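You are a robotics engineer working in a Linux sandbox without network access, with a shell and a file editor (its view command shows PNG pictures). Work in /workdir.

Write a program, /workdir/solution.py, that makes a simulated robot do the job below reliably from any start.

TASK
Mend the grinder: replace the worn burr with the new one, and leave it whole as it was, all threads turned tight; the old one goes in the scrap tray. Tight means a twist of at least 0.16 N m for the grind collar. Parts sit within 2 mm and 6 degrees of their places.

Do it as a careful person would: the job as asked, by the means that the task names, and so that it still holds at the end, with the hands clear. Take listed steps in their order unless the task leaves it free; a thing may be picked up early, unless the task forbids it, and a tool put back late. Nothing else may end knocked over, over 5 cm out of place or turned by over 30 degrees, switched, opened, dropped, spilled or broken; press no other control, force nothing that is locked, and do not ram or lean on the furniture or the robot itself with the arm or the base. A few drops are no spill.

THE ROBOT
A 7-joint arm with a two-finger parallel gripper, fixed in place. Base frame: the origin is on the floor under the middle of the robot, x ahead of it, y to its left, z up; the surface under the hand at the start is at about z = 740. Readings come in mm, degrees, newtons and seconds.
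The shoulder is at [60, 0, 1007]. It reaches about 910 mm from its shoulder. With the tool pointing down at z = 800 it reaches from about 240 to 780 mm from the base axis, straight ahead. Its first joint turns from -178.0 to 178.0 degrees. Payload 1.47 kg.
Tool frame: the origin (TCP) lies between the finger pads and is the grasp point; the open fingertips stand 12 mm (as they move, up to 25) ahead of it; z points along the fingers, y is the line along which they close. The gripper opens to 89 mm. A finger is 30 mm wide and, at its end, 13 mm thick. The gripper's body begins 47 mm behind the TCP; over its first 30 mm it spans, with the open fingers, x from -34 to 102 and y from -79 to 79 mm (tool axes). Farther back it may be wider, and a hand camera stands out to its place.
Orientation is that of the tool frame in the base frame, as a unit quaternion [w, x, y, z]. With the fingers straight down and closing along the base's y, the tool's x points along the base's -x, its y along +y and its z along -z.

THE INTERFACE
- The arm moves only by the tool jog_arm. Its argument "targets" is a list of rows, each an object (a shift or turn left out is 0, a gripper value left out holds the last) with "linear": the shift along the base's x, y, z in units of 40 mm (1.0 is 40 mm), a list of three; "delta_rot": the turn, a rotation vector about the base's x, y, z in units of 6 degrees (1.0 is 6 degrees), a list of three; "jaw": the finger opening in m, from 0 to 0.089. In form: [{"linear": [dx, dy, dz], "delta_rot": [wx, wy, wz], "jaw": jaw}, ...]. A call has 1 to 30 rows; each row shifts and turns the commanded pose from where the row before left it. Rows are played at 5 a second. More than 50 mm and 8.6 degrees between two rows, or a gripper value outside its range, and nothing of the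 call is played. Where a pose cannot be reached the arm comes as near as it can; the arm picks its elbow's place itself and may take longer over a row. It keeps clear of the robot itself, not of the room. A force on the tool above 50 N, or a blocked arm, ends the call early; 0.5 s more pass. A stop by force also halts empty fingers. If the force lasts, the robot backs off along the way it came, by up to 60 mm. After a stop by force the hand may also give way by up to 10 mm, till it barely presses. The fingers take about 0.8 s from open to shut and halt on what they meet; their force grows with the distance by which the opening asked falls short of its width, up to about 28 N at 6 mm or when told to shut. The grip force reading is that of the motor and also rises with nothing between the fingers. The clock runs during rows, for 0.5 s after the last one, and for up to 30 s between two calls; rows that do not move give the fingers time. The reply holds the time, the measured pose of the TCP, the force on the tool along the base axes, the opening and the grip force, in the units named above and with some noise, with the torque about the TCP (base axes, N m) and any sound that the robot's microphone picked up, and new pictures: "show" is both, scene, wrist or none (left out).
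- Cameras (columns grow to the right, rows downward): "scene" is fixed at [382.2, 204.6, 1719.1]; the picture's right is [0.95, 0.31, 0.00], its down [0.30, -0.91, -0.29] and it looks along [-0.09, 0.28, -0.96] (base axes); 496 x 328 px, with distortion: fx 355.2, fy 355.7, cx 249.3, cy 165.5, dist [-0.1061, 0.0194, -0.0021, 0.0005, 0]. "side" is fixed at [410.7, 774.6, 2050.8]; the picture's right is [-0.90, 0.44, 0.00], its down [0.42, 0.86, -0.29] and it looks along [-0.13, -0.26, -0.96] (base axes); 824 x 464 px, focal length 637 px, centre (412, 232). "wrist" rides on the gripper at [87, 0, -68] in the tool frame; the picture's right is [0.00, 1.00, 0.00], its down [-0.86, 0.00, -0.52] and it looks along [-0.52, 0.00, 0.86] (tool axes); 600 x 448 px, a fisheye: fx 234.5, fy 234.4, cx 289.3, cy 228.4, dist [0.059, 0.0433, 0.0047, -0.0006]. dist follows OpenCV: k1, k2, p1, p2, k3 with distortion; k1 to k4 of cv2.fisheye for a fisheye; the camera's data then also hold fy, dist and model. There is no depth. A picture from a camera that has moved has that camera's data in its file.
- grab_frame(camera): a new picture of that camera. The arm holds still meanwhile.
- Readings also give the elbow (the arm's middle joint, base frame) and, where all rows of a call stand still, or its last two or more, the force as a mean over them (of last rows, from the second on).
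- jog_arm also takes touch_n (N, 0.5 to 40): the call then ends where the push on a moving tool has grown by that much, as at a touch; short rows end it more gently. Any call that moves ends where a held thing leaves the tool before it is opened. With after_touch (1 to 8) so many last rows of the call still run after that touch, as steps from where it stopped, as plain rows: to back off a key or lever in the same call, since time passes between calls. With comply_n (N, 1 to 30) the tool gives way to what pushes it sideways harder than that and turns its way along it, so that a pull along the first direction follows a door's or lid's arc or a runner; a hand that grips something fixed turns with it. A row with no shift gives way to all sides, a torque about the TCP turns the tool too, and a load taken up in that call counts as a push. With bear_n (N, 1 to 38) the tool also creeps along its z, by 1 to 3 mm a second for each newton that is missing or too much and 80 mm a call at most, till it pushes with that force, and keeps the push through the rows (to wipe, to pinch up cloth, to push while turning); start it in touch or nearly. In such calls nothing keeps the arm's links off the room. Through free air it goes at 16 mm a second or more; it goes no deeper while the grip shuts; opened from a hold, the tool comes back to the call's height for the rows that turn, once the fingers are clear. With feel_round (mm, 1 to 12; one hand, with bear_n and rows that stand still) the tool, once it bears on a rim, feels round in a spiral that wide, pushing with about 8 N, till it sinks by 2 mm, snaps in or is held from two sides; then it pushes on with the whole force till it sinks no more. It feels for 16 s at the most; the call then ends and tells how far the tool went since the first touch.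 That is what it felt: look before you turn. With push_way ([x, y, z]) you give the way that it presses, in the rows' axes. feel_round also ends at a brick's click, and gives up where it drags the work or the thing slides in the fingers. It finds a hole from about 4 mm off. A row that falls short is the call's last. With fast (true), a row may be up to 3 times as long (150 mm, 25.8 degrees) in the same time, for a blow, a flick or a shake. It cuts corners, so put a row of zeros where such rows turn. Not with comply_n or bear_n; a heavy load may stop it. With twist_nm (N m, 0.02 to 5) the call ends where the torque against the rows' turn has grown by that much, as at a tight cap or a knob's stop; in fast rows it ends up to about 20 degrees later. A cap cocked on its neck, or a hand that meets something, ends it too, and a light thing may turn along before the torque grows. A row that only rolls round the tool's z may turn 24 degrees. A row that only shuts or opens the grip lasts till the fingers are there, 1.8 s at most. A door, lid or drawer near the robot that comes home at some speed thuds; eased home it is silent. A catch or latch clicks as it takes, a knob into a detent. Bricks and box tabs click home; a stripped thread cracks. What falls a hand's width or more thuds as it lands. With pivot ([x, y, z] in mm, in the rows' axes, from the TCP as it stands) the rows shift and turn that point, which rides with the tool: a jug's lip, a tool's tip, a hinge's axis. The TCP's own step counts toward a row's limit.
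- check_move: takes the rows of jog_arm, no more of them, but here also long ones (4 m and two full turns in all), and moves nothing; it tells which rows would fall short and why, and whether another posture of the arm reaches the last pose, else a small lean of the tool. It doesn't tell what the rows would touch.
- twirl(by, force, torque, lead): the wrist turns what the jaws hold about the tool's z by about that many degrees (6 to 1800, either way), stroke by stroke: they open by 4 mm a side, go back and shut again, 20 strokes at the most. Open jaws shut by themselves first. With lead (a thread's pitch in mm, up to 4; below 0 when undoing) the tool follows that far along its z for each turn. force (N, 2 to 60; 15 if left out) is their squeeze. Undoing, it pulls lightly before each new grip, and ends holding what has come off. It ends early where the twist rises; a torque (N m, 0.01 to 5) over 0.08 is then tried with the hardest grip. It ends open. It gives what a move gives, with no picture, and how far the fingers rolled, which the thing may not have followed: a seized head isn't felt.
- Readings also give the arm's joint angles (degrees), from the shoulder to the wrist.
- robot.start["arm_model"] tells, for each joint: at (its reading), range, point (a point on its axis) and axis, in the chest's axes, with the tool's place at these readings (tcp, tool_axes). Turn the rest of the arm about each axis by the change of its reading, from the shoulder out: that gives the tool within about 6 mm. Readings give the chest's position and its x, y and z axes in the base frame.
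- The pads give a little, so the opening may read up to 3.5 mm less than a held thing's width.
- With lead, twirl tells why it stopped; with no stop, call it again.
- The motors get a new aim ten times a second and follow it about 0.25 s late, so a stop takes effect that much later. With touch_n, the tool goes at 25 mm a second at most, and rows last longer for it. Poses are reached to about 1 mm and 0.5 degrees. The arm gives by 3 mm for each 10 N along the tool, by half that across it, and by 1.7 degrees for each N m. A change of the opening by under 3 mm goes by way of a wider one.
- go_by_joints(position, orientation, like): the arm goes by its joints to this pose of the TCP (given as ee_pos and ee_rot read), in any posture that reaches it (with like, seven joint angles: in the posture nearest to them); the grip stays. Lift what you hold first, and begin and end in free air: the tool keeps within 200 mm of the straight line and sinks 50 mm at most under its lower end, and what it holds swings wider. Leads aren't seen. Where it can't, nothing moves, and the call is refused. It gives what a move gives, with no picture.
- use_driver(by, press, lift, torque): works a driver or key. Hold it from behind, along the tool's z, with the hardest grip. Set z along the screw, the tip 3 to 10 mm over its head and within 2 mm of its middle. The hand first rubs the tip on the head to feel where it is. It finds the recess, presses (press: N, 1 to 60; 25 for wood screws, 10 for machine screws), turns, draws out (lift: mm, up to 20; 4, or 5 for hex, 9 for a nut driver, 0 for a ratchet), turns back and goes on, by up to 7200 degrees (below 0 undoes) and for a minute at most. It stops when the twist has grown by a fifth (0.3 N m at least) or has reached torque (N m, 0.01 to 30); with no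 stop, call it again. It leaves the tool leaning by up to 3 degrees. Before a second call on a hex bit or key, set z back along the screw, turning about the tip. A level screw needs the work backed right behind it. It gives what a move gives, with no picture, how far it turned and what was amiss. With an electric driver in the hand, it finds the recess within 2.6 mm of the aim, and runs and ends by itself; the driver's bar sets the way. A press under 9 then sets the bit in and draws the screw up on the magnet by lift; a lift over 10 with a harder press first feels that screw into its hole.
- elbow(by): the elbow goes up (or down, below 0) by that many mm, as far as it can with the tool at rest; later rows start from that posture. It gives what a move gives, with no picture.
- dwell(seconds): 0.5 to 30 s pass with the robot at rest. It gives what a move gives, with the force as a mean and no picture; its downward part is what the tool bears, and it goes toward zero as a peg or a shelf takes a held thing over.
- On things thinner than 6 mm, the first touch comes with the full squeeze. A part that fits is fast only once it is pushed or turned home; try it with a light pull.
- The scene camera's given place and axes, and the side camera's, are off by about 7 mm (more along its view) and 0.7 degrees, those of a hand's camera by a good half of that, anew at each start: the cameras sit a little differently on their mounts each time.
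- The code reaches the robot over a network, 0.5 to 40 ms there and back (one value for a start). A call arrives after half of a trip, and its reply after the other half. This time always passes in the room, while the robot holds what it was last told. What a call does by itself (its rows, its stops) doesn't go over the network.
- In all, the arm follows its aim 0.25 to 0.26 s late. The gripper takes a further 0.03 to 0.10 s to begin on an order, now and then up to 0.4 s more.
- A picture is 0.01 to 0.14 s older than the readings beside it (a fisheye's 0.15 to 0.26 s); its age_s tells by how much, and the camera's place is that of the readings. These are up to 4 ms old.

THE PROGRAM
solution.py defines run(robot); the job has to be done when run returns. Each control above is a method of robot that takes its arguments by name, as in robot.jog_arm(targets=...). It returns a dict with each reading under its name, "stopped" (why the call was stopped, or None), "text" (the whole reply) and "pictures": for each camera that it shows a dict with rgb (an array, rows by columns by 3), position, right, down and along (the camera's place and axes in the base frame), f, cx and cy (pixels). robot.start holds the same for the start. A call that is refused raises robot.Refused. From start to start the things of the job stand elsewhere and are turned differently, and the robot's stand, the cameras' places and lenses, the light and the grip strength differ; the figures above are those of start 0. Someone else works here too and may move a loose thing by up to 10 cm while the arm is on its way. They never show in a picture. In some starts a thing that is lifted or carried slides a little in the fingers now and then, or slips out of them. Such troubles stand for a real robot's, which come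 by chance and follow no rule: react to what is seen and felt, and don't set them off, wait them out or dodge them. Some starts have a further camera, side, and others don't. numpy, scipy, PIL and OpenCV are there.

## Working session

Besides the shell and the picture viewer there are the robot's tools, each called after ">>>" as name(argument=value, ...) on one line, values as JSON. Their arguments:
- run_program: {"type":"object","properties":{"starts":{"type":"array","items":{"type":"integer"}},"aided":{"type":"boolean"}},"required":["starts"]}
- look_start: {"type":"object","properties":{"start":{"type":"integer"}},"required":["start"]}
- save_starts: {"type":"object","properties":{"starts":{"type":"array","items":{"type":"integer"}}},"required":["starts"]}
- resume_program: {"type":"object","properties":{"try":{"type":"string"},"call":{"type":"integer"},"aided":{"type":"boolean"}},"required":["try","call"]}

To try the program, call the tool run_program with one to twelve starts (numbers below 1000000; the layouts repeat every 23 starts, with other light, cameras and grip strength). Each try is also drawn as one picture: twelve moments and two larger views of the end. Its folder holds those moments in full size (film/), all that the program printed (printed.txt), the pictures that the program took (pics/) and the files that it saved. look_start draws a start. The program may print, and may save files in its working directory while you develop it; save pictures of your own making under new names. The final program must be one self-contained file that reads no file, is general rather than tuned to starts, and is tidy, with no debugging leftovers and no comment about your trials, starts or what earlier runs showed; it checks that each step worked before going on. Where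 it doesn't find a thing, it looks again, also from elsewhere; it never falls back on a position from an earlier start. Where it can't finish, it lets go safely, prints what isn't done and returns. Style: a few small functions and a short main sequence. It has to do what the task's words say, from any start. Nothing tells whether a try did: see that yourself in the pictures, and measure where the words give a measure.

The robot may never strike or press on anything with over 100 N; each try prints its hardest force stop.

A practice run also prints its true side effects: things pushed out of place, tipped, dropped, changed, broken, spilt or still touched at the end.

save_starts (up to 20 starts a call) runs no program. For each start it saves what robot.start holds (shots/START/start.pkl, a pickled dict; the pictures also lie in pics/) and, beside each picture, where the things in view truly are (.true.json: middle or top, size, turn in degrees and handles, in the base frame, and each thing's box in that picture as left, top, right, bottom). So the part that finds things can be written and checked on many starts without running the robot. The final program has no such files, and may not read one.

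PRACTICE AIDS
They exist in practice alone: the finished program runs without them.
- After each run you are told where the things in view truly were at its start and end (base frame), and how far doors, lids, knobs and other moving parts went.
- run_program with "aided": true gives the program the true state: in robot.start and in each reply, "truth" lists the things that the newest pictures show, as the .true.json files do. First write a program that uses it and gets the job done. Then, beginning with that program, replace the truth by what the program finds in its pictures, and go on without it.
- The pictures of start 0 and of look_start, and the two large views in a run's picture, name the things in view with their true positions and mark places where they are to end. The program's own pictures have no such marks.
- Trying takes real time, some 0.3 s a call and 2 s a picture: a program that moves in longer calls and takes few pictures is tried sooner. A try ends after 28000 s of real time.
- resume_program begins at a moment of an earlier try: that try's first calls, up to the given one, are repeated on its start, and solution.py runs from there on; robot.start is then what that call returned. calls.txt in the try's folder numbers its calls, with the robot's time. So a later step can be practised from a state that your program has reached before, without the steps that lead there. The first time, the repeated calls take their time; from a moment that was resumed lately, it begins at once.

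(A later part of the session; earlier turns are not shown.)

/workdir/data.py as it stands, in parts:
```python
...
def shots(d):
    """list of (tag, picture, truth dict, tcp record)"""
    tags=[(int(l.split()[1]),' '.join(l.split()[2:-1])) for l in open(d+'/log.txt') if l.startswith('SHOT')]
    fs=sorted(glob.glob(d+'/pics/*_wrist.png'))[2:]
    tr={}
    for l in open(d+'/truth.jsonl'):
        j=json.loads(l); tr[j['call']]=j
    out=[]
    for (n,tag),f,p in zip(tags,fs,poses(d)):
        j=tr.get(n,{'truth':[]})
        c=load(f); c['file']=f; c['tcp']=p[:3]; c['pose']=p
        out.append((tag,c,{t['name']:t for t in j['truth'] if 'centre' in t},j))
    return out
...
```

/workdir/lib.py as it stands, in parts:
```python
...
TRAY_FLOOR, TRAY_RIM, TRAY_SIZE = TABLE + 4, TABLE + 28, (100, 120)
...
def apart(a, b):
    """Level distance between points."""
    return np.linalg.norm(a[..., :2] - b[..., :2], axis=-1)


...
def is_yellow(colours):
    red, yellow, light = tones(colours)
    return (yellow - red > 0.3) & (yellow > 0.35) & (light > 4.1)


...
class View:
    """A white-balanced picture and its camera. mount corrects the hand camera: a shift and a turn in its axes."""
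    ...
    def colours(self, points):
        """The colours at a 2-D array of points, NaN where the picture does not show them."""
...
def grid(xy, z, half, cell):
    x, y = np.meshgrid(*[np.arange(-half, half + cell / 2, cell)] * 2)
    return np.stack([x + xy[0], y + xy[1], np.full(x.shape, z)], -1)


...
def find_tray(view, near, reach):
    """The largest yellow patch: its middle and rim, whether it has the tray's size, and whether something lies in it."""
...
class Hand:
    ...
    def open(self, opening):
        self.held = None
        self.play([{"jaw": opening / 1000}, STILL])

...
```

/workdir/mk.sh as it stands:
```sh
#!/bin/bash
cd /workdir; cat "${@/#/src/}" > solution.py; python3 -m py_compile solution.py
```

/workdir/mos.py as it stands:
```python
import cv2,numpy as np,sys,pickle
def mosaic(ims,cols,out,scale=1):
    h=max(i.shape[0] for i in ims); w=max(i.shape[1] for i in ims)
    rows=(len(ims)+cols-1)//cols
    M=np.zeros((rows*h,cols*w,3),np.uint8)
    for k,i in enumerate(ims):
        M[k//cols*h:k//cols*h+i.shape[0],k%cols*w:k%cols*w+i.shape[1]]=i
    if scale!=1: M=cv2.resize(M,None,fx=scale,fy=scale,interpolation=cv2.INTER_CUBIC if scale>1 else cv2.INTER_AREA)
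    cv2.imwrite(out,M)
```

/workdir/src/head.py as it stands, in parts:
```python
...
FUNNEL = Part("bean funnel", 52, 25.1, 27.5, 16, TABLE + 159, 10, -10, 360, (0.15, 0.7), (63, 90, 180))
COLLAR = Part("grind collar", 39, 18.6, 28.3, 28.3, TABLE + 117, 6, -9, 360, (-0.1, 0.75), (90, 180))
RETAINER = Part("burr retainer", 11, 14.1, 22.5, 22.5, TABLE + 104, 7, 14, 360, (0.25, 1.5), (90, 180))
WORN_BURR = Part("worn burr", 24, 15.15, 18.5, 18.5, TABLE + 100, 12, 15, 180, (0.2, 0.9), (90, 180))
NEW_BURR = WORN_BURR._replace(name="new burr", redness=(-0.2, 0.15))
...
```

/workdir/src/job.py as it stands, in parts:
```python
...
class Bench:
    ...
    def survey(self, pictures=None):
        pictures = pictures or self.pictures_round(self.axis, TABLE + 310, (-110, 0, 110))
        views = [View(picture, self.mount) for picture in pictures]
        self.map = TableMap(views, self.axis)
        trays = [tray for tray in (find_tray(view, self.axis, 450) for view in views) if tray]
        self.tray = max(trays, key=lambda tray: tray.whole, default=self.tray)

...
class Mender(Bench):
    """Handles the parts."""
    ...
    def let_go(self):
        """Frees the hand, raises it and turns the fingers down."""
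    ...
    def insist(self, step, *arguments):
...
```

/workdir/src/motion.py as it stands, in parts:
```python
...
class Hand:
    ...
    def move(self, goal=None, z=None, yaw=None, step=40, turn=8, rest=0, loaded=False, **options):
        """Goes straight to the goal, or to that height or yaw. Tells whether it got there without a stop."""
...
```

>>> resume_program(try="041_start147", call=226, aided=true)

```text
start 147: the program ran to its end; ended at 294 s after 3 calls; force stops 0; side effects: grinder collar is still touched; picture: runs/044_start147/film.png
truly, at the start (base frame, mm): new burr middle [401.0, 510.0, 752.0], turned -11.0 degrees; burr retainer middle [170.0, 530.0, 838.0], turned 0.0 degrees; bean funnel middle [170.0, 530.0, 873.0], turned 0.0 degrees; grind collar middle [170.0, 530.0, 837.0], turned 0.0 degrees; worn burr middle [170.0, 530.0, 828.0], turned 0.0 degrees; scrap tray top [295.0, 689.0, 744.0], turned 18.0 degrees
truly, at the end (base frame, mm): new burr middle [401.0, 510.0, 752.0], turned -11.0 degrees; burr retainer middle [170.0, 530.0, 838.0], turned 0.0 degrees; bean funnel middle [46.0, 530.0, 766.0], turned 74.0 degrees; grind collar middle [170.0, 530.0, 842.0], turned 28.0 degrees; worn burr middle [170.0, 530.0, 828.0], turned 0.0 degrees; scrap tray top [295.0, 689.0, 744.0], turned 18.0 degrees; scrap tray middle [295.0, 689.0, 754.0], turned 18.0 degrees; grinder leaflet middle [211.0, 900.0, 873.0], turned 3.0 degrees
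start [ 171.7  530.3  866.7 -156.2    0.4   -0.3] [1.1, 0.3, 0.7] [0.0, -0.03, -0.04] 57.7 [148.9, 133.2, 1260.1] stopped in row 9: the torque grew by the amount asked; the commanded pose is now the measured one
pull [ 171.7  530.3  866.7 -156.2    0.4   -0.3] [-0.5, -0.7, 0.2] [0.0, 0.03, 0.02] 57.7 [148.6, 131.3, 1259.7] stopped in row 3: the force on the tool changed by as much as was asked; the commanded pose now lies on the row's line, as far along as the tool got
pull [ 171.7  530.3  866.7 -156.2    0.4   -0.3] [-0.5, 0.1, 0.3] [-0.02, 0.01, -0.02] 57.7 [148.6, 131.3, 1259.7] stopped in row 3: the force on the tool changed by as much as was asked; the commanded pose now lies on the row's line, as far along as the tool got
pull [ 171.7  530.3  866.7 -156.2    0.4   -0.3] [-0.5, -1.3, -0.3] [0.02, -0.01, 0.07] 57.7 [148.6, 133.5, 1257.3] stopped in row 3: the force on the tool changed by as much as was asked; the commanded pose now lies on the row's line, as far along as the tool got
```

>>> resume_program(try="041_start147", call=217, aided=true)

```text
start 147: the program ran to its end; ended at 281 s after 3 calls; force stops 0; side effects: grinder collar is still touched; picture: runs/045_start147/film.png
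truly, at the start (base frame, mm): new burr middle [401.0, 510.0, 752.0], turned -11.0 degrees; burr retainer middle [170.0, 530.0, 838.0], turned 0.0 degrees; bean funnel middle [170.0, 530.0, 873.0], turned 0.0 degrees; grind collar middle [170.0, 530.0, 837.0], turned 0.0 degrees; worn burr middle [170.0, 530.0, 828.0], turned 0.0 degrees; scrap tray top [295.0, 689.0, 744.0], turned 18.0 degrees
truly, at the end (base frame, mm): new burr middle [401.0, 510.0, 752.0], turned -11.0 degrees; burr retainer middle [170.0, 529.0, 838.0], turned 0.0 degrees; bean funnel middle [46.0, 530.0, 766.0], turned 74.0 degrees; grind collar middle [170.0, 528.0, 861.0], turned 41.0 degrees; worn burr middle [170.0, 530.0, 828.0], turned 0.0 degrees; scrap tray top [295.0, 689.0, 744.0], turned 18.0 degrees; scrap tray middle [295.0, 689.0, 754.0], turned 18.0 degrees; grinder leaflet middle [211.0, 900.0, 873.0], turned 3.0 degrees
start [170.  528.3 864.1  38.6   0.1   0. ] [0.9, 0.5, -0.5] [-0.01, 0.0, -0.03] 57.3 [243.9, 122.2, 1209.1] 
pull [170.7 528.9 874.6  38.6   0.    0. ] [-0.1, -0.1, -1.5] [0.02, -0.01, 0.02] 57.3 [238.8, 121.2, 1207.2] 
pull [170.8 528.8 874.3  38.6   0.    0. ] [-0.1, 0.16, -0.57] [0.03, -0.02, -0.01] 57.3 [241.3, 120.1, 1211.0] 
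pull [170.8 528.8 874.3  38.6   0.    0. ] [0.42, -0.37, -0.63] [-0.05, 0.0, -0.03] 57.3 [241.3, 120.1, 1211.0]
```

```bash
cd /workdir && cp final2.py solution.py
```

```text
(no output)
```

```bash
cd /workdir && cat src/x6.py; grep "== mount" runs/042_start147/log.txt; grep -n "unscrew" -A32 runs/042_start147/log.txt | cut -c1-210 | head -60
```

```text
def run(robot):
    np.set_printoptions(suppress=True, precision=1)
    m = Mender(robot); h = m.hand
    m.insist(m.find_grinder); m.insist(m.find, NEW_BURR)
    for p in (FUNNEL, COLLAR, RETAINER): m.insist(m.take_off, p)
    m.insist(m.scrap_worn_burr); m.insist(m.find_slots)
    rng = np.random.default_rng(int(abs(m.mount[0]) * 1000))
    insert = m.insert; once = {COLLAR: (5, 9, 21), FUNNEL: (4, 8, 10), RETAINER: (6, 12, 7)}
    def bad_insert():
        part = m.carried
        if part not in once: return insert()
        lo, hi, up = once.pop(part); a = rng.uniform(0, 6.28); d = rng.uniform(lo, hi) * np.array([np.cos(a), np.sin(a)])
        log('== HARNESS bad insert', part.name, d); print('bad', part.name, d)
        yaw = np.clip(nearest_turn((THREAD_TURN if part is COLLAR else 0) - m.facing[part], easy_yaw(m.axis), 360), easy_yaw(m.axis) - 150, easy_yaw(m.axis) + 150)
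        m.lower(pose_for(np.r_[m.axis[:2] + d, part.seat + up], m.offset, yaw, m.pitch)); m.release(opening_for(part))
    m.insert = bad_insert
    for p in (NEW_BURR, RETAINER, COLLAR, FUNNEL): m.insist(m.put_on, p)
    h.move(z=1000); print('done', m.twist)
== mount [0.134, 4.276, 2.035, -0.111, 0.116, 0.036, 170.13, 530.015, 899.0]
175:>> unscrew  
176-#135 jog_arm n=26 {'twist_nm': 0.9} t=134.2 p=[169.8, 529.7, 848.5] a=[38.3, -0.2, -0.3] j7=-123.1 F=[-0.93, 0.63, -0.01] T=[0.0, -0.02, 0.04] w=57.4 
177-#136 jog_arm n=2  t=135.3 p=[169.8, 529.7, 848.5] a=[38.3, -0.2, -0.3] j7=-123.1 F=[-0.2, -0.1, 0.24] T=[0.01, -0.02, -0.04] w=68.8 
178-#137 jog_arm n=13  t=138.6 p=[169.7, 530.4, 847.7] a=[118.0, -0.2, 0.1] j7=139.3 F=[0.0, 0.1, 0.1] T=[-0.03, -0.03, 0.03] w=68.8 
179-#138 jog_arm n=1  t=139.3 p=[171.7, 529.3, 847.6] a=[118.2, -0.2, -0.0] j7=139.1 F=[1.3, 0.1, 0.0] T=[0.03, -0.01, 0.04] w=68.8 
180-#139 jog_arm n=1  t=140.0 p=[169.7, 529.4, 847.6] a=[118.2, -0.2, -0.0] j7=139.3 F=[-0.9, 0.2, -0.4] T=[0.0, 0.02, -0.01] w=68.8 
181-#140 jog_arm n=1  t=140.7 p=[170.1, 529.4, 848.9] a=[118.2, -0.2, -0.0] j7=139.3 F=[-0.4, 0.6, 0.4] T=[0.04, -0.02, 0.02] w=68.8 
182-#141 jog_arm n=1  t=141.4 p=[170.1, 530.7, 848.9] a=[118.2, -0.1, 0.1] j7=139.3 F=[0.0, 0.0, 0.5] T=[-0.02, -0.01, 0.0] w=68.8 
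183-#142 jog_arm n=1  t=142.1 p=[169.2, 530.2, 848.6] a=[118.2, -0.2, -0.0] j7=139.4 F=[0.2, -0.1, -0.2] T=[-0.01, 0.0, 0.01] w=68.8 
184-#143 jog_arm n=1  t=142.8 p=[169.2, 530.2, 848.5] a=[118.2, -0.2, 0.1] j7=139.4 F=[0.3, 0.9, 0.4] T=[0.0, -0.02, 0.0] w=68.8 
185-#144 jog_arm n=3  t=144.3 p=[169.7, 530.4, 849.0] a=[118.5, -0.2, -0.1] j7=139.0 F=[0.51, 0.03, 0.14] T=[-0.01, 0.0, 0.0] w=57.7 
186-#145 jog_arm n=26 {'twist_nm': 0.9} t=150.1 p=[170.5, 530.3, 850.2] a=[38.5, -0.2, -0.1] j7=-123.5 F=[0.25, -4.23, 4.97] T=[0.03, 0.04, -0.05] w=57.7 
187-#146 jog_arm n=2  t=151.6 p=[170.5, 530.2, 850.2] a=[38.7, -0.2, -0.1] j7=-123.7 F=[-0.09, -0.06, -0.19] T=[-0.02, -0.02, 0.0] w=69.0 
188-#147 jog_arm n=13  t=154.7 p=[170.5, 530.3, 848.6] a=[118.2, -0.1, 0.1] j7=140.0 F=[-0.1, -0.1, -1.0] T=[0.04, -0.01, -0.02] w=69.0 
189-#148 jog_arm n=1  t=155.4 p=[170.6, 530.4, 849.5] a=[118.4, -0.1, 0.1] j7=139.7 F=[0.1, -0.6, -0.6] T=[0.01, -0.03, 0.0] w=69.0 
190-#149 jog_arm n=1  t=156.1 p=[170.5, 530.3, 849.4] a=[118.5, -0.1, 0.1] j7=139.7 F=[0.2, 0.1, 0.4] T=[0.03, -0.03, -0.02] w=69.0 
191-#150 jog_arm n=1  t=156.8 p=[170.0, 529.6, 849.6] a=[118.5, -0.1, 0.1] j7=139.8 F=[0.2, 0.5, 1.1] T=[0.01, -0.03, 0.0] w=69.0 
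192-#151 jog_arm n=3  t=158.1 p=[170.2, 530.1, 850.0] a=[118.4, 0.4, -0.1] j7=140.2 F=[0.14, -0.1, 1.39] T=[-0.04, -0.02, 0.0] w=58.0 
193-#152 jog_arm n=26 {'twist_nm': 0.9} t=163.8 p=[170.4, 530.0, 851.1] a=[38.3, 0.1, -0.1] j7=-123.6 F=[0.07, -1.53, 4.37] T=[-0.06, 0.02, 0.0] w=58.0 
194-#153 jog_arm n=2  t=165.3 p=[170.3, 530.0, 851.1] a=[38.3, 0.1, -0.1] j7=-123.6 F=[0.16, -0.07, 0.16] T=[0.0, -0.04, 0.04] w=67.9 
195-#154 jog_arm n=13  t=168.4 p=[170.0, 529.7, 848.3] a=[118.0, 0.3, 0.1] j7=140.5 F=[-0.9, -0.3, 0.1] T=[0.03, -0.01, 0.0] w=67.9 
196-#155 jog_arm n=1  t=169.1 p=[169.9, 529.6, 848.1] a=[118.3, 0.3, 0.1] j7=140.2 F=[-0.7, -0.7, 0.2] T=[0.02, 0.02, 0.03] w=67.9 
197-#156 jog_arm n=1  t=169.8 p=[170.2, 530.6, 848.7] a=[118.3, 0.3, 0.1] j7=140.2 F=[-0.2, -0.7, -0.9] T=[0.01, 0.03, -0.02] w=67.9 
198-#157 jog_arm n=1  t=170.7 p=[170.0, 530.0, 850.0] a=[118.2, 0.2, -0.3] j7=140.5 F=[0.6, -0.1, -0.2] T=[0.02, -0.05, 0.03] w=67.9 
199-#158 jog_arm n=3  t=172.2 p=[169.9, 530.1, 850.3] a=[118.2, 0.1, -0.5] j7=140.6 F=[-0.03, -0.2, 0.1] T=[-0.01, -0.01, 0.03] w=57.1 
200-#159 jog_arm n=26 {'twist_nm': 0.9} t=177.9 p=[170.2, 530.6, 851.3] a=[38.9, 0.2, -0.4] j7=-124.0 F=[-0.08, -0.37, 2.85] T=[-0.04, 0.02, -0.01] w=57.1 
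201-#160 jog_arm n=4 {'touch_n': 8} t=179.4 p=[170.3, 529.9, 859.8] a=[38.5, 0.1, -0.3] j7=-124.2 F=[-0.2, -0.3, -1.2] T=[0.01, 0.0, -0.02] w=57.1 
202-#161 jog_arm n=6 {'touch_n': 15} t=181.1 p=[169.6, 530.9, 885.5] a=[38.5, 0.1, -0.3] j7=-125.4 F=[-0.1, 1.1, -0.7] T=[0.01, 0.03, -0.03] w=57.1 
203->> put_down  grind collar
204-#162 check_move n=2 
205-#163 jog_arm n=1  t=181.9 p=[169.9, 529.8, 906.8] a=[38.5, 0.1, -0.3] j7=-126.6 F=[-0.1, 0.3, -0.3] T=[0.02, 0.02, 0.02] w=57.1 
206-#164 jog_arm n=10  t=184.4 p=[314.8, 546.8, 908.2] a=[-36.6, -0.1, -0.1] j7=-68.4 F=[-0.1, 0.7, -0.8] T=[0.01, -0.03, 0.01] w=57.1 
207-#165 jog_arm n=4  t=186.4 p=[312.5, 546.8, 799.7] a=[-36.5, -0.0, -0.1] j7=-65.3 F=[0.1, 0.3, -0.9] T=[0.01, 0.0, 0.0] w=57.1 
```

```bash
cd /workdir && cat > src/x8.py <<'E'

def run(robot):
    np.set_printoptions(suppress=True, precision=1)
    m = Mender(robot); h = m.hand
    v = np.array([0.134, 4.276, 2.035, -0.111, 0.116, 0.036, 170.13, 530.015, 899.0])
    m.mount, m.axis = v[:6], v[6:]
    m.places = {part: np.r_[m.axis[:2], part.seat] for part in (COLLAR, RETAINER, WORN_BURR)}
    m.places[FUNNEL] = np.array([46, 530, 792.]); m.places[NEW_BURR] = np.array([401, 510, 764.])
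    m.let_go(); m.survey()
    try:
        m.insist(m.take_off, COLLAR); print('off', robot.n)
    except Trouble as t:
        print('gave up', t)
    h.move(z=1000)
E
./mk.sh head.py vision.py motion.py job.py x8.py ins.py dbg.py
```

```text
(no output)
```

>>> resume_program(try="041_start147", call=226, aided=true)

```text
start 147: the program ran to its end; ended at 404 s after 87 calls; force stops 0; side effects: none; picture: runs/046_start147/film.png
truly, at the start (base frame, mm): new burr middle [401.0, 510.0, 752.0], turned -11.0 degrees; burr retainer middle [170.0, 530.0, 838.0], turned 0.0 degrees; bean funnel middle [170.0, 530.0, 873.0], turned 0.0 degrees; grind collar middle [170.0, 530.0, 837.0], turned 0.0 degrees; worn burr middle [170.0, 530.0, 828.0], turned 0.0 degrees; scrap tray top [295.0, 689.0, 744.0], turned 18.0 degrees
truly, at the end (base frame, mm): new burr middle [401.0, 510.0, 752.0], turned -11.0 degrees; burr retainer middle [170.0, 530.0, 838.0], turned 0.0 degrees; bean funnel middle [46.0, 530.0, 766.0], turned 74.0 degrees; grind collar middle [296.0, 458.0, 759.0], turned 47.0 degrees; worn burr middle [170.0, 530.0, 828.0], turned 0.0 degrees; scrap tray top [295.0, 689.0, 744.0], turned 18.0 degrees; scrap tray middle [295.0, 689.0, 754.0], turned 18.0 degrees; pump barrel middle [692.0, 580.0, 825.0], turned 0.0 degrees
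off 86
```

```bash
cd /workdir && cp final2.py solution.py; d=$(ls -d runs/* | tail -1); echo $d; grep -E "twist_nm|touch_n': 8|TROUBLE|== found|>> " $d/log.txt | cut -c1-260 | head -60
```

```text
runs/046_start147
>> let_go  
>> survey  
>> take_off grind collar 
>> free_place grind collar 
>> find grind collar 
== found grind collar [170.2 529.9 861.5] err (array([ 0.2, -0.1,  0.5]), 'yaw', 28.0, 'tilt', 0, 'call', 33) facing 0.0 pose [-241.7    0. ]
>> lift grind collar 
>> unscrew  
#39 jog_arm n=26 {'twist_nm': 0.9} t=334.1 p=[169.9, 530.0, 852.0] a=[38.5, -0.2, 0.2] j7=-103.6 F=[0.22, 0.07, -0.1] T=[-0.03, 0.01, -0.01] w=56.8 
#45 jog_arm n=26 {'twist_nm': 0.9} t=347.0 p=[170.5, 530.2, 853.3] a=[38.5, -0.1, 0.1] j7=-104.0 F=[-0.22, -0.44, 0.21] T=[-0.03, 0.02, 0.05] w=58.1 
#54 jog_arm n=26 {'twist_nm': 0.9} t=361.9 p=[170.3, 530.5, 854.7] a=[38.3, 0.1, -0.1] j7=-103.9 F=[-0.05, -0.05, 0.03] T=[0.0, 0.04, -0.02] w=57.1 
#64 jog_arm n=26 {'twist_nm': 0.9} t=378.3 p=[170.5, 530.3, 855.3] a=[38.2, -0.1, -0.0] j7=-103.5 F=[-0.38, 0.54, 2.16] T=[0.01, -0.04, 0.04] w=58.0 
#65 jog_arm n=4 {'touch_n': 8} t=379.6 p=[170.5, 529.3, 864.2] a=[38.5, 0.0, 0.0] j7=-104.2 F=[-0.3, -0.6, -0.4] T=[0.01, 0.01, 0.01] w=58.0 
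>> put_down  grind collar
>> release  grind collar
>> find grind collar 
== found grind collar [295.8 457.3 779. ] err (array([-0.2, -0.7,  0. ]), 'yaw', 47.0, 'tilt', 0, 'call', 86) facing 1105.1 pose [-76.7   0. ]
```

```bash
cd /workdir && cmp solution.py final2.py && cmp solution.py runs/041_start140/solution.py && echo "final build in place"
```

```text
final build in place
```

>>> run_program(starts=[152,153,154,155,156,157,158,159,160,161,162,163], aided=false)

```text
start 152: the program ran to its end; ended at 548 s after 464 calls; force stops 0; side effects: none; picture: runs/047_start152/film.png
truly, at the start (base frame, mm): new burr middle [3.0, 528.0, 752.0], turned -110.0 degrees; bean funnel middle [120.0, 530.0, 873.0], turned 0.0 degrees; grind collar middle [120.0, 530.0, 837.0], turned 0.0 degrees; worn burr middle [120.0, 530.0, 828.0], turned 0.0 degrees; scrap tray top [359.0, 568.0, 744.0], turned 15.0 degrees
truly, at the end (base frame, mm): new burr middle [120.0, 530.0, 828.0], turned 180.0 degrees; burr retainer middle [120.0, 531.0, 838.0], turned 0.0 degrees; bean funnel middle [119.0, 530.0, 873.0], turned 0.0 degrees; grind collar middle [120.0, 530.0, 838.0], turned 5.0 degrees; worn burr middle [358.0, 569.0, 756.0], turned -6.0 degrees; scrap tray top [359.0, 568.0, 744.0], turned 15.0 degrees; scrap tray middle [359.0, 568.0, 754.0], turned 15.0 degrees; grinder leaflet middle [106.0, 868.0, 873.0], turned -3.0 degrees
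Trying again, as something is in the way of the new burr.
The grinder is mended, with its grind collar tightened to 0.27 N m.

start 153: the program ran to its end; ended at 557 s after 462 calls; force stops 0; side effects: none; picture: runs/047_start153/film.png
truly, at the start (base frame, mm): new burr middle [401.0, 575.0, 752.0], turned -135.0 degrees; burr retainer middle [70.0, 530.0, 838.0], turned 0.0 degrees; bean funnel middle [70.0, 530.0, 873.0], turned 0.0 degrees; grind collar middle [70.0, 530.0, 837.0], turned 0.0 degrees; worn burr middle [70.0, 530.0, 828.0], turned 0.0 degrees; scrap tray top [249.0, 558.0, 744.0], turned 28.0 degrees
truly, at the end (base frame, mm): new burr middle [71.0, 530.0, 828.0], turned 180.0 degrees; burr retainer middle [71.0, 530.0, 838.0], turned 0.0 degrees; bean funnel middle [70.0, 530.0, 873.0], turned 0.0 degrees; grind collar middle [70.0, 530.0, 838.0], turned 3.0 degrees; worn burr middle [249.0, 557.0, 756.0], turned -3.0 degrees; scrap tray top [249.0, 558.0, 744.0], turned 28.0 degrees; scrap tray middle [249.0, 558.0, 754.0], turned 28.0 degrees; grinder leaflet middle [111.0, 899.0, 873.0], turned 2.0 degrees
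The grinder is mended, with its grind collar tightened to 0.28 N m.

start 154: the program ran to its end; ended at 526 s after 456 calls; force stops 0; side effects: none; picture: runs/047_start154/film.png
truly, at the start (base frame, mm): new burr middle [250.0, 311.0, 752.0], turned 53.0 degrees; bean funnel middle [170.0, 430.0, 873.0], turned 0.0 degrees; grind collar middle [170.0, 430.0, 837.0], turned 0.0 degrees; worn burr middle [170.0, 430.0, 828.0], turned 0.0 degrees; scrap tray top [337.0, 510.0, 744.0], turned -18.0 degrees
truly, at the end (base frame, mm): new burr middle [170.0, 430.0, 828.0], turned 0.0 degrees; burr retainer middle [170.0, 430.0, 838.0], turned 0.0 degrees; bean funnel middle [170.0, 430.0, 873.0], turned 0.0 degrees; grind collar middle [170.0, 430.0, 838.0], turned 0.0 degrees; worn burr middle [335.0, 509.0, 756.0], turned -14.0 degrees; scrap tray top [337.0, 510.0, 744.0], turned -18.0 degrees; scrap tray middle [337.0, 510.0, 754.0], turned -18.0 degrees; grinder leaflet middle [79.0, 736.0, 873.0], turned 3.0 degrees
The grinder is mended, with its grind collar tightened to 0.27 N m.

start 155: the program ran to its end; ended at 571 s after 538 calls; force stops 0; side effects: none; picture: runs/047_start155/film.png
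truly, at the start (base frame, mm): new burr middle [84.0, 282.0, 752.0], turned -79.0 degrees; burr retainer middle [120.0, 430.0, 838.0], turned 0.0 degrees; bean funnel middle [120.0, 430.0, 873.0], turned 0.0 degrees; grind collar middle [120.0, 430.0, 837.0], turned 0.0 degrees; worn burr middle [120.0, 430.0, 828.0], turned 0.0 degrees; scrap tray top [283.0, 485.0, 744.0], turned -14.0 degrees; pump barrel middle [642.0, 480.0, 825.0], turned 0.0 degrees; scrap tray middle [283.0, 485.0, 754.0], turned -14.0 degrees; pump spring middle [692.0, 480.0, 770.0], turned 0.0 degrees
truly, at the end (base frame, mm): new burr middle [120.0, 430.0, 828.0], turned 0.0 degrees; burr retainer middle [121.0, 430.0, 838.0], turned 0.0 degrees; bean funnel middle [121.0, 429.0, 873.0], turned 0.0 degrees; grind collar middle [120.0, 430.0, 838.0], turned 3.0 degrees; worn burr middle [282.0, 484.0, 756.0], turned -17.0 degrees; scrap tray top [283.0, 485.0, 744.0], turned -14.0 degrees; scrap tray middle [283.0, 485.0, 754.0], turned -14.0 degrees; grinder leaflet middle [185.0, 790.0, 873.0], turned 2.0 degrees
The grinder is mended, with its grind collar tightened to 0.28 N m.

start 156: the program ran to its end; ended at 547 s after 513 calls; force stops 0; side effects: none; picture: runs/047_start156/film.png
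truly, at the start (base frame, mm): new burr middle [396.0, 640.0, 752.0], turned -17.0 degrees; bean funnel middle [220.0, 580.0, 873.0], turned 0.0 degrees; grind collar middle [220.0, 580.0, 837.0], turned 0.0 degrees; worn burr middle [220.0, 580.0, 828.0], turned 0.0 degrees; scrap tray top [250.0, 462.0, 744.0], turned -83.0 degrees; scrap tray middle [250.0, 462.0, 754.0], turned -83.0 degrees
truly, at the end (base frame, mm): new burr middle [220.0, 580.0, 828.0], turned 0.0 degrees; bean funnel middle [220.0, 580.0, 873.0], turned 0.0 degrees; grind collar middle [220.0, 580.0, 838.0], turned -3.0 degrees; worn burr middle [250.0, 463.0, 756.0], turned -67.0 degrees; scrap tray top [250.0, 462.0, 744.0], turned -83.0 degrees; scrap tray middle [250.0, 462.0, 754.0], turned -83.0 degrees; grinder leaflet middle [334.0, 882.0, 873.0], turned 17.0 degrees
The grinder is mended, with its grind collar tightened to 0.32 N m.

start 157: the program ran to its end; ended at 595 s after 525 calls; force stops 0; side effects: none; picture: runs/047_start157/film.png
truly, at the start (base frame, mm): new burr middle [364.0, 418.0, 752.0], turned 13.0 degrees; bean funnel middle [220.0, 480.0, 873.0], turned 0.0 degrees; grind collar middle [220.0, 480.0, 837.0], turned 0.0 degrees; worn burr middle [220.0, 480.0, 828.0], turned 0.0 degrees; scrap tray top [390.0, 646.0, 744.0], turned -10.0 degrees
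truly, at the end (base frame, mm): new burr middle [220.0, 480.0, 828.0], turned 1.0 degrees; bean funnel middle [220.0, 480.0, 873.0], turned 1.0 degrees; grind collar middle [220.0, 480.0, 838.0], turned -20.0 degrees; worn burr middle [391.0, 647.0, 756.0], turned 10.0 degrees; scrap tray top [390.0, 646.0, 744.0], turned -10.0 degrees; scrap tray middle [390.0, 646.0, 754.0], turned -10.0 degrees; grinder leaflet middle [247.0, 838.0, 873.0], turned -1.0 degrees
The grinder is mended, with its grind collar tightened to 0.27 N m.

start 158: the program ran to its end; ended at 588 s after 498 calls; force stops 0; side effects: none; picture: runs/047_start158/film.png
truly, at the start (base frame, mm): new burr middle [209.0, 421.0, 752.0], turned -107.0 degrees; bean funnel middle [170.0, 530.0, 873.0], turned 0.0 degrees; grind collar middle [170.0, 530.0, 837.0], turned 0.0 degrees; worn burr middle [170.0, 530.0, 828.0], turned 0.0 degrees; scrap tray top [350.0, 469.0, 744.0], turned -84.0 degrees
truly, at the end (base frame, mm): new burr middle [170.0, 530.0, 828.0], turned 0.0 degrees; bean funnel middle [171.0, 531.0, 873.0], turned 6.0 degrees; grind collar middle [170.0, 530.0, 838.0], turned 11.0 degrees; worn burr middle [350.0, 469.0, 756.0], turned -50.0 degrees; scrap tray top [350.0, 469.0, 744.0], turned -84.0 degrees; scrap tray middle [350.0, 469.0, 754.0], turned -84.0 degrees; grinder leaflet middle [247.0, 888.0, 873.0], turned 4.0 degrees
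Trying again, as the new burr slipped out of the fingers.
The grinder is mended, with its grind collar tightened to 0.27 N m.

start 159: the program ran to its end; ended at 560 s after 462 calls; force stops 0; side effects: none; picture: runs/047_start159/film.png
truly, at the start (base frame, mm): new burr middle [186.0, 433.0, 752.0], turned -128.0 degrees; burr retainer middle [170.0, 530.0, 838.0], turned 0.0 degrees; bean funnel middle [170.0, 530.0, 873.0], turned 0.0 degrees; grind collar middle [170.0, 530.0, 837.0], turned 0.0 degrees; worn burr middle [170.0, 530.0, 828.0], turned 0.0 degrees; scrap tray top [437.0, 601.0, 744.0], turned -138.0 degrees; scrap tray middle [437.0, 601.0, 754.0], turned -138.0 degrees
truly, at the end (base frame, mm): new burr middle [170.0, 530.0, 828.0], turned -180.0 degrees; bean funnel middle [170.0, 530.0, 873.0], turned -1.0 degrees; grind collar middle [170.0, 530.0, 838.0], turned -1.0 degrees; worn burr middle [437.0, 601.0, 756.0], turned 25.0 degrees; scrap tray top [437.0, 601.0, 744.0], turned -138.0 degrees; scrap tray middle [437.0, 601.0, 754.0], turned -138.0 degrees; grinder leaflet middle [244.0, 883.0, 873.0], turned 7.0 degrees
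The grinder is mended, with its grind collar tightened to 0.28 N m.

start 160: the program ran to its end; ended at 528 s after 457 calls; force stops 0; side effects: none; picture: runs/047_start160/film.png
truly, at the start (base frame, mm): new burr middle [427.0, 416.0, 752.0], turned -80.0 degrees; bean funnel middle [220.0, 530.0, 873.0], turned 0.0 degrees; grind collar middle [220.0, 530.0, 837.0], turned 0.0 degrees; worn burr middle [220.0, 530.0, 828.0], turned 0.0 degrees; scrap tray top [403.0, 541.0, 744.0], turned 26.0 degrees
truly, at the end (base frame, mm): new burr middle [220.0, 530.0, 828.0], turned 0.0 degrees; burr retainer middle [220.0, 530.0, 838.0], turned 0.0 degrees; bean funnel middle [220.0, 530.0, 873.0], turned 0.0 degrees; grind collar middle [220.0, 530.0, 838.0], turned 5.0 degrees; worn burr middle [403.0, 540.0, 756.0], turned 15.0 degrees; scrap tray top [403.0, 541.0, 744.0], turned 26.0 degrees; scrap tray middle [403.0, 541.0, 754.0], turned 26.0 degrees; grinder leaflet middle [360.0, 803.0, 873.0], turned -8.0 degrees
The grinder is mended, with its grind collar tightened to 0.28 N m.

start 161: the program ran to its end; ended at 848 s after 751 calls; force stops 0; side effects: none; picture: runs/047_start161/film.png
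truly, at the start (base frame, mm): new burr middle [371.0, 433.0, 752.0], turned -114.0 degrees; bean funnel middle [220.0, 530.0, 873.0], turned 0.0 degrees; grind collar middle [220.0, 530.0, 837.0], turned 0.0 degrees; worn burr middle [220.0, 530.0, 828.0], turned 0.0 degrees; scrap tray top [375.0, 561.0, 744.0], turned 26.0 degrees
truly, at the end (base frame, mm): new burr middle [220.0, 530.0, 828.0], turned 180.0 degrees; burr retainer middle [220.0, 530.0, 838.0], turned 0.0 degrees; bean funnel middle [221.0, 530.0, 873.0], turned 0.0 degrees; grind collar middle [220.0, 530.0, 838.0], turned -58.0 degrees; worn burr middle [375.0, 561.0, 756.0], turned 18.0 degrees; scrap tray top [375.0, 561.0, 744.0], turned 26.0 degrees; scrap tray middle [375.0, 561.0, 754.0], turned 26.0 degrees; grinder leaflet middle [257.0, 782.0, 873.0], turned 2.0 degrees
Trying again, as the grind collar slipped out of the fingers.
Trying again, as the hand's way is blocked or out of reach.
The grinder is mended, with its grind collar tightened to 0.27 N m.

start 162: the program ran to its end; ended at 923 s after 850 calls; force stops 0; side effects: none; picture: runs/047_start162/film.png
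truly, at the start (base frame, mm): new burr middle [303.0, 312.0, 752.0], turned 171.0 degrees; bean funnel middle [120.0, 480.0, 873.0], turned 0.0 degrees; grind collar middle [120.0, 480.0, 837.0], turned 0.0 degrees; worn burr middle [120.0, 480.0, 828.0], turned 0.0 degrees; scrap tray top [295.0, 556.0, 744.0], turned -104.0 degrees; pump barrel middle [642.0, 530.0, 825.0], turned 0.0 degrees; scrap tray middle [295.0, 556.0, 754.0], turned -104.0 degrees
truly, at the end (base frame, mm): new burr middle [120.0, 480.0, 828.0], turned 178.0 degrees; burr retainer middle [120.0, 481.0, 838.0], turned 0.0 degrees; bean funnel middle [120.0, 480.0, 873.0], turned -170.0 degrees; grind collar middle [120.0, 480.0, 838.0], turned 1.0 degrees; worn burr middle [295.0, 556.0, 763.0], turned 82.0 degrees; scrap tray top [295.0, 556.0, 744.0], turned -104.0 degrees; scrap tray middle [295.0, 556.0, 754.0], turned -104.0 degrees; grinder leaflet middle [88.0, 824.0, 873.0], turned 4.0 degrees
Trying again, as the worn burr slipped out of the fingers.
Trying again, as the bean funnel slipped out of the fingers.
The grinder is mended, with its grind collar tightened to 0.29 N m.

start 163: the program ran to its end; ended at 971 s after 1040 calls; force stops 0; side effects: none; picture: runs/047_start163/film.png
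truly, at the start (base frame, mm): new burr middle [183.0, 313.0, 752.0], turned 35.0 degrees; bean funnel middle [220.0, 430.0, 873.0], turned 0.0 degrees; grind collar middle [220.0, 430.0, 837.0], turned 0.0 degrees; worn burr middle [220.0, 430.0, 828.0], turned 0.0 degrees; scrap tray top [424.0, 437.0, 744.0], turned -23.0 degrees
truly, at the end (base frame, mm): new burr middle [183.0, 313.0, 752.0], turned 35.0 degrees; burr retainer middle [310.0, 322.0, 745.0], turned 17.0 degrees; bean funnel middle [95.0, 448.0, 766.0], turned 75.0 degrees; grind collar middle [76.0, 556.0, 759.0], turned 56.0 degrees; worn burr middle [424.0, 438.0, 756.0], turned -127.0 degrees; scrap tray top [424.0, 437.0, 744.0], turned -23.0 degrees; scrap tray middle [424.0, 437.0, 754.0], turned -23.0 degrees; grinder leaflet middle [192.0, 750.0, 873.0], turned -19.0 degrees
Trying again, as the worn burr slipped out of the fingers.
Trying again, as the worn burr is not in the tray.
Trying again, as the worn burr is not in the tray.
Trying again, as the worn burr is not in the tray.
Trying again, as the worn burr is not in the tray.
Stopped, as the worn burr is not in the tray. Not done: scrap the worn burr, find the slots for the burr, put on the new burr, put on the burr retainer, put on the grind collar, put on the bean funnel.
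```

```bash
cd /workdir && ls runs/047_start163/pics | grep png | sed 's/_wrist.png//' | tr '\n' ' '; ls runs/047_start163/pics | grep png | sort -n | tail -8; cat lib.py | head -60
```

```text
000_scene.png 000_side.png 000 004 009 014 018 023 028 032 037 042 046 051 059 067 071 075 082 1003 1007 1011 1015 1019 1023 1028 1032 1036 1040 1044 1048 1052 1056 105 1060 1081 1093 113 120 124 131 179 184 191 198 202 208 227 231 239 244 248 255 271 275 279 283 288 292 296 300 304 309 313 317 321 325 329 334 338 342 346 350 354 359 363 367 372 376 380 384 388 393 397 401 420 433 440 443 447 451 455 460 464 468 472 476 480 484 488 492 497 501 505 509 513 517 521 525 530 534 538 542 547 551 555 559 563 567 571 590 602 608 611 616 620 624 628 632 636 640 644 648 652 657 661 665 669 673 677 681 685 689 693 698 702 706 710 714 718 722 726 731 735 750 762 770 773 777 781 785 789 793 797 801 805 809 813 817 822 826 830 834 838 842 846 850 854 858 862 866 871 875 879 883 887 891 895 899 916 928 935 938 942 946 950 954 958 962 967 971 975 979 983 987 991 995 999 1040_wrist.png
1044_wrist.png
1048_wrist.png
1052_wrist.png
1056_wrist.png
1060_wrist.png
1081_wrist.png
1093_wrist.png
"""Mends the grinder: takes it apart, scraps the worn burr, fits the new one and puts it together again.

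Lengths are in mm and angles in degrees, in the base frame. A hand pose is (x, y, z, yaw, pitch, roll),
with the fingers down at zero angles. The place of a part is the middle of its top face.
"""
from collections import defaultdict, namedtuple
from contextlib import suppress

import cv2
import numpy as np
from scipy import ndimage, optimize
from scipy.spatial.transform import Rotation

TABLE = 740.0
HOLDER_TOP = TABLE + 88
# The holder, the housing and the motor as round posts: how far behind the burr's axis, height and radius.
GRINDER_BODY = (0, 88, 32), (0, 73, 48), (65, 54, 24), (100, 54, 26)
TRAY_FLOOR, TRAY_RIM, TRAY_SIZE = TABLE + 4, TABLE + 28, (100, 120)
THREAD_RISE, THREAD_TURN = 1.5 / 360, 1075  # mm for each degree, and degrees from loose to tight
TIGHT = 0.26  # N m, with a margin over the 0.16 asked for
SEATED, ON_THREAD = 1.6, 8  # how far from its seat a fitted part may be seen, and the collar while on its thread

# bore, radius, foot: the radii of its top opening, its body and its lower end; seat: its place's height in the grinder;
# entry: the depth of its close fit; grip: the TCP's height over its place; symmetry: the turn that leaves it as it was;
# redness: the range of log(red / green) seen from above; tilts: the ways it can come to rest, other than upright.
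Part = namedtuple("Part", "name height bore radius foot seat entry grip symmetry redness tilts")
FUNNEL = Part("bean funnel", 52, 25.1, 27.5, 16, TABLE + 159, 10, -10, 360, (0.15, 0.7), (63, 90, 180))
COLLAR = Part("grind collar", 39, 18.6, 28.3, 28.3, TABLE + 117, 6, -9, 360, (-0.1, 0.75), (90, 180))
RETAINER = Part("burr retainer", 11, 14.1, 22.5, 22.5, TABLE + 104, 7, 14, 360, (0.25, 1.5), (90, 180))
WORN_BURR = Part("worn burr", 24, 15.15, 18.5, 18.5, TABLE + 100, 12, 15, 180, (0.2, 0.9), (90, 180))
NEW_BURR = WORN_BURR._replace(name="new burr", redness=(-0.2, 0.15))
UNDER = {RETAINER: NEW_BURR, COLLAR: RETAINER, FUNNEL: COLLAR}
Match = namedtuple("Match", "score middle tilt bearing")
Tray = namedtuple("Tray", "middle rim whole filled")

UP = np.array([0, 0, 1.0])
SHOULDER = np.array([60.0, 0])
MAST_BEARING = 115  # beyond this bearing from the shoulder the forearm meets the robot's own mast
STEEPEST = (-25, 65)  # the pitches between which the hand clears the table
CAMERA_REACH = 87  # the hand camera stands this far out along the tool's x
CAMERA_SEAT = np.array([0, -39.3, -102.2])  # the same camera from the TCP, in its own axes
POINTING_DOWN = Rotation.from_quat([0, 1, 0, 0])
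STILL = {"linear": [0, 0, 0]}
BEARINGS = np.arange(0, 360, 2)
SPOKES = np.c_[np.cos(np.radians(BEARINGS)), np.sin(np.radians(BEARINGS)), 0 * BEARINGS]


class Trouble(Exception):
    """A step did not work out."""


def require(condition, trouble):
    if not condition:
        raise Trouble(trouble)


def apart(a, b):
    """Level distance between points."""
    return np.linalg.norm(a[..., :2] - b[..., :2], axis=-1)
```

View /workdir/runs/047_start163/film.png

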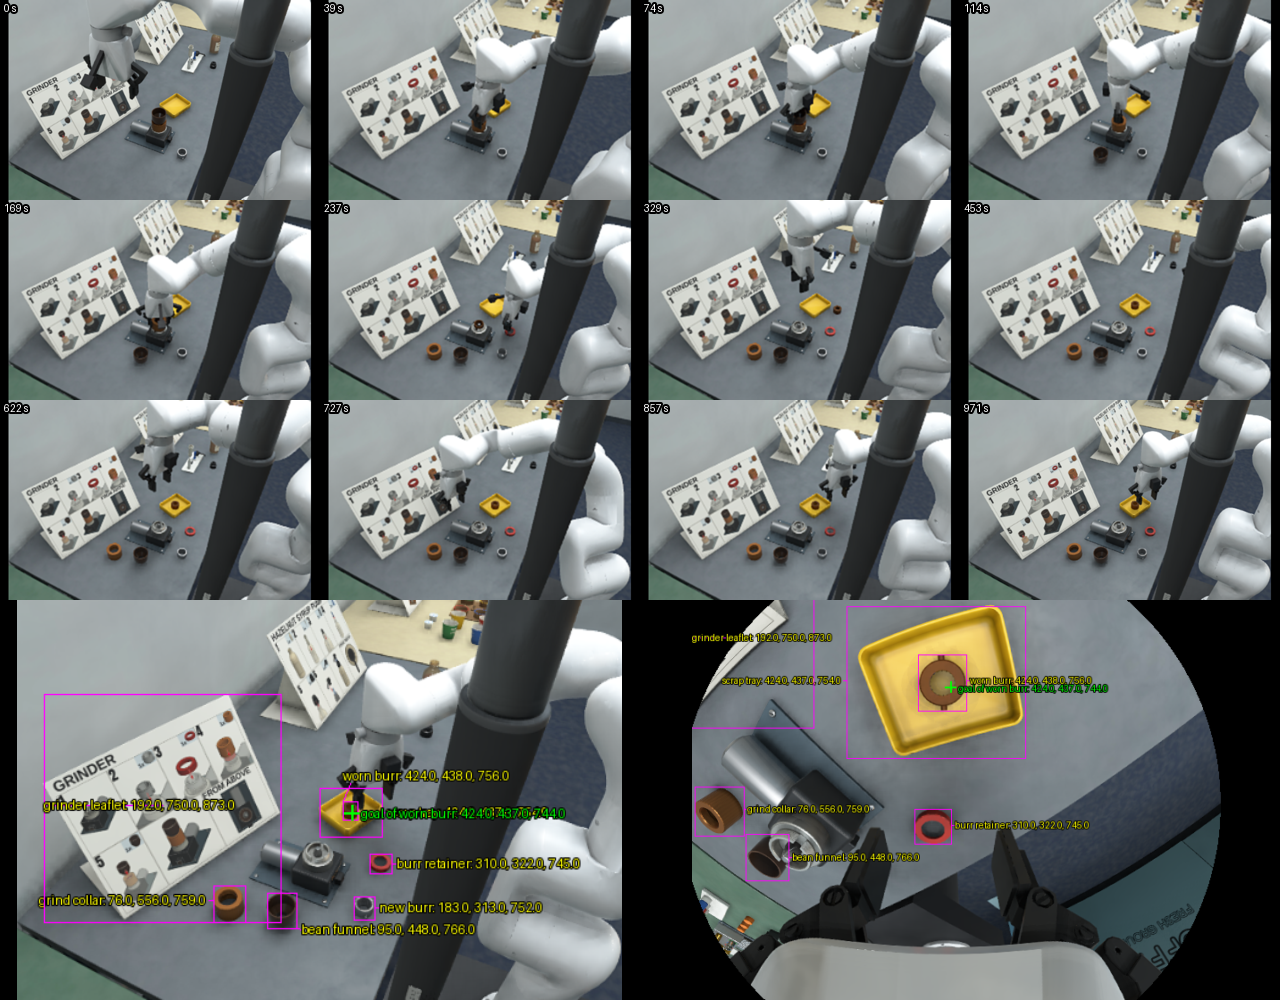

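```bash
cd /workdir && cp final2.py lib.py && cat > t35.py <<'E'
from lib import *
import glob,json,re,sys,pickle
from mos import mosaic
np.set_printoptions(suppress=True,precision=2,linewidth=200)
trays={152:(359,568),153:(249,558),154:(337,510),155:(283,485),156:(250,462),157:(390,646),158:(350,469),159:(437,601),160:(403,541),161:(375,561),162:(295,556),163:(424,437)}
def load(f):
    d=json.load(open(f[:-4]+'.json')); d['rgb']=cv2.imread(f)[...,::-1].copy(); return d
data=[]
for s,t in trays.items():
    t=np.r_[t,768.]
    for f in sorted(glob.glob(f'runs/047_start{s}/pics/*_wrist.png'),key=lambda f:int(f.split('/')[-1].split('_')[0])):
        d=json.load(open(f[:-4]+'.json'))
        if apart(np.array(d['position']),t)<30 and d['position'][2]<1080:
            data.append((s,int(f.split('/')[-1].split('_')[0]),t,load(f)))
pickle.dump(data,open('trays.pkl','wb'))
ims=[]
for s,n,t,p in data:
    v=View(p); tr=find_tray(v,t,200)
    if not tr: print(s,n,None); continue
    pts=grid(tr.middle,TRAY_RIM,70,2.0); c=v.colours(pts)
    ins=cv2.fillConvexPoly(np.zeros(pts.shape[:2]),np.int32((tr.rim[:4,:2]-pts[0,0,:2])/2),1)>0
    g=c[ins,1]; m=np.nanmedian(g)
    print(s,n,round(p['position'][2]),tr.whole,tr.filled,round(m),[int((g<k*m).sum()) for k in (.3,.4,.5,.6,.7)],int((~is_yellow(c)&ins).sum()))
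    im=np.uint8(np.nan_to_num(v.colours(grid(tr.middle,TRAY_RIM,75,1.0))).clip(0,255))[...,::-1].copy(); cv2.putText(im,f'{s} {n}',(2,12),0,.45,(255,255,255),1); ims.append(im)
mosaic(ims,10,'v/trays.png')
E
python3 t35.py
```

```text
152 232 958 True False 185 [0, 19, 104, 345, 612] 288
152 252 970 True False 187 [0, 16, 93, 338, 605] 249
152 265 947 True True 164 [92, 127, 246, 387, 653] 578
153 260 960 True False 180 [4, 20, 80, 260, 535] 167
153 282 969 True False 179 [1, 14, 57, 251, 520] 135
153 295 946 True True 158 [85, 120, 203, 347, 534] 473
154 235 959 True False 170 [0, 11, 77, 278, 562] 178
154 259 969 True False 168 [0, 8, 84, 304, 580] 211
154 272 946 True True 150 [108, 136, 238, 405, 629] 524
155 273 959 True False 168 [0, 5, 47, 244, 538] 217
155 302 971 True False 167 [0, 5, 49, 241, 518] 196
155 314 947 True True 150 [102, 131, 225, 358, 591] 549
156 279 959 True False 181 [1, 4, 48, 302, 688] 205
156 301 969 True False 182 [0, 2, 28, 253, 639] 149
156 314 947 True True 161 [110, 126, 222, 357, 637] 546
157 292 960 True False 161 [1, 19, 113, 360, 583] 339
157 312 972 True False 159 [0, 17, 109, 332, 574] 318
157 336 949 True True 144 [99, 132, 276, 446, 696] 646
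158 262 958 True False 169 [0, 5, 73, 244, 521] 252
158 285 971 True False 169 [0, 2, 47, 202, 490] 191
158 298 947 True True 148 [91, 116, 204, 337, 509] 538
159 240 958 True False 175 [0, 15, 103, 268, 505] 167
159 263 968 True False 173 [0, 14, 86, 260, 507] 175
159 276 948 True True 155 [106, 144, 285, 398, 571] 406
160 253 960 True False 181 [0, 17, 101, 259, 490] 145
160 275 970 True False 182 [0, 15, 83, 234, 458] 111
160 288 948 True True 161 [100, 135, 249, 362, 544] 477
161 255 958 True False 173 [0, 18, 138, 330, 642] 234
161 275 969 True False 174 [1, 18, 125, 324, 635] 219
161 288 946 True True 154 [117, 146, 273, 431, 632] 546
162 260 960 True False 173 [1, 15, 101, 347, 605] 261
162 295 1005 True False 175 [0, 5, 68, 310, 587] 244
162 454 968 True False 174 [0, 8, 76, 317, 578] 225
162 466 946 True True 156 [65, 152, 268, 413, 688] 519
163 244 959 True False 185 [0, 7, 56, 263, 581] 173
163 271 1007 True False 189 [0, 6, 45, 253, 572] 149
163 376 1006 True False 187 [0, 0, 56, 243, 527] 158
163 420 971 True False 183 [0, 6, 56, 272, 592] 191
163 433 946 True False 167 [4, 29, 229, 371, 609] 401
163 440 947 True False 167 [4, 30, 224, 376, 633] 420
163 443 947 True False 166 [6, 32, 228, 381, 645] 443
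163 542 947 True False 168 [5, 32, 218, 377, 634] 432
163 590 968 True False 185 [0, 10, 59, 274, 580] 158
163 602 947 True False 167 [3, 36, 230, 360, 620] 421
163 608 947 True False 165 [5, 33, 226, 357, 615] 441
163 611 947 True False 167 [4, 32, 225, 368, 637] 446
163 706 946 True False 165 [4, 34, 222, 358, 622] 455
163 750 970 True False 183 [0, 7, 55, 267, 589] 184
163 762 946 True False 165 [1, 35, 235, 385, 641] 465
163 770 947 True False 165 [1, 33, 222, 362, 624] 470
163 773 947 True False 166 [1, 34, 227, 363, 615] 435
163 871 947 True False 166 [3, 35, 227, 368, 611] 438
163 916 970 True False 185 [0, 7, 59, 280, 582] 153
163 928 946 True False 164 [4, 35, 227, 380, 631] 477
163 935 948 True False 165 [5, 34, 231, 383, 634] 455
163 938 948 True False 166 [4, 33, 232, 379, 626] 447
163 1032 948 True False 170 [6, 30, 225, 372, 641] 428
163 1081 971 True False 184 [0, 9, 52, 276, 592] 190
163 1093 948 True False 166 [7, 33, 230, 371, 614] 412
```

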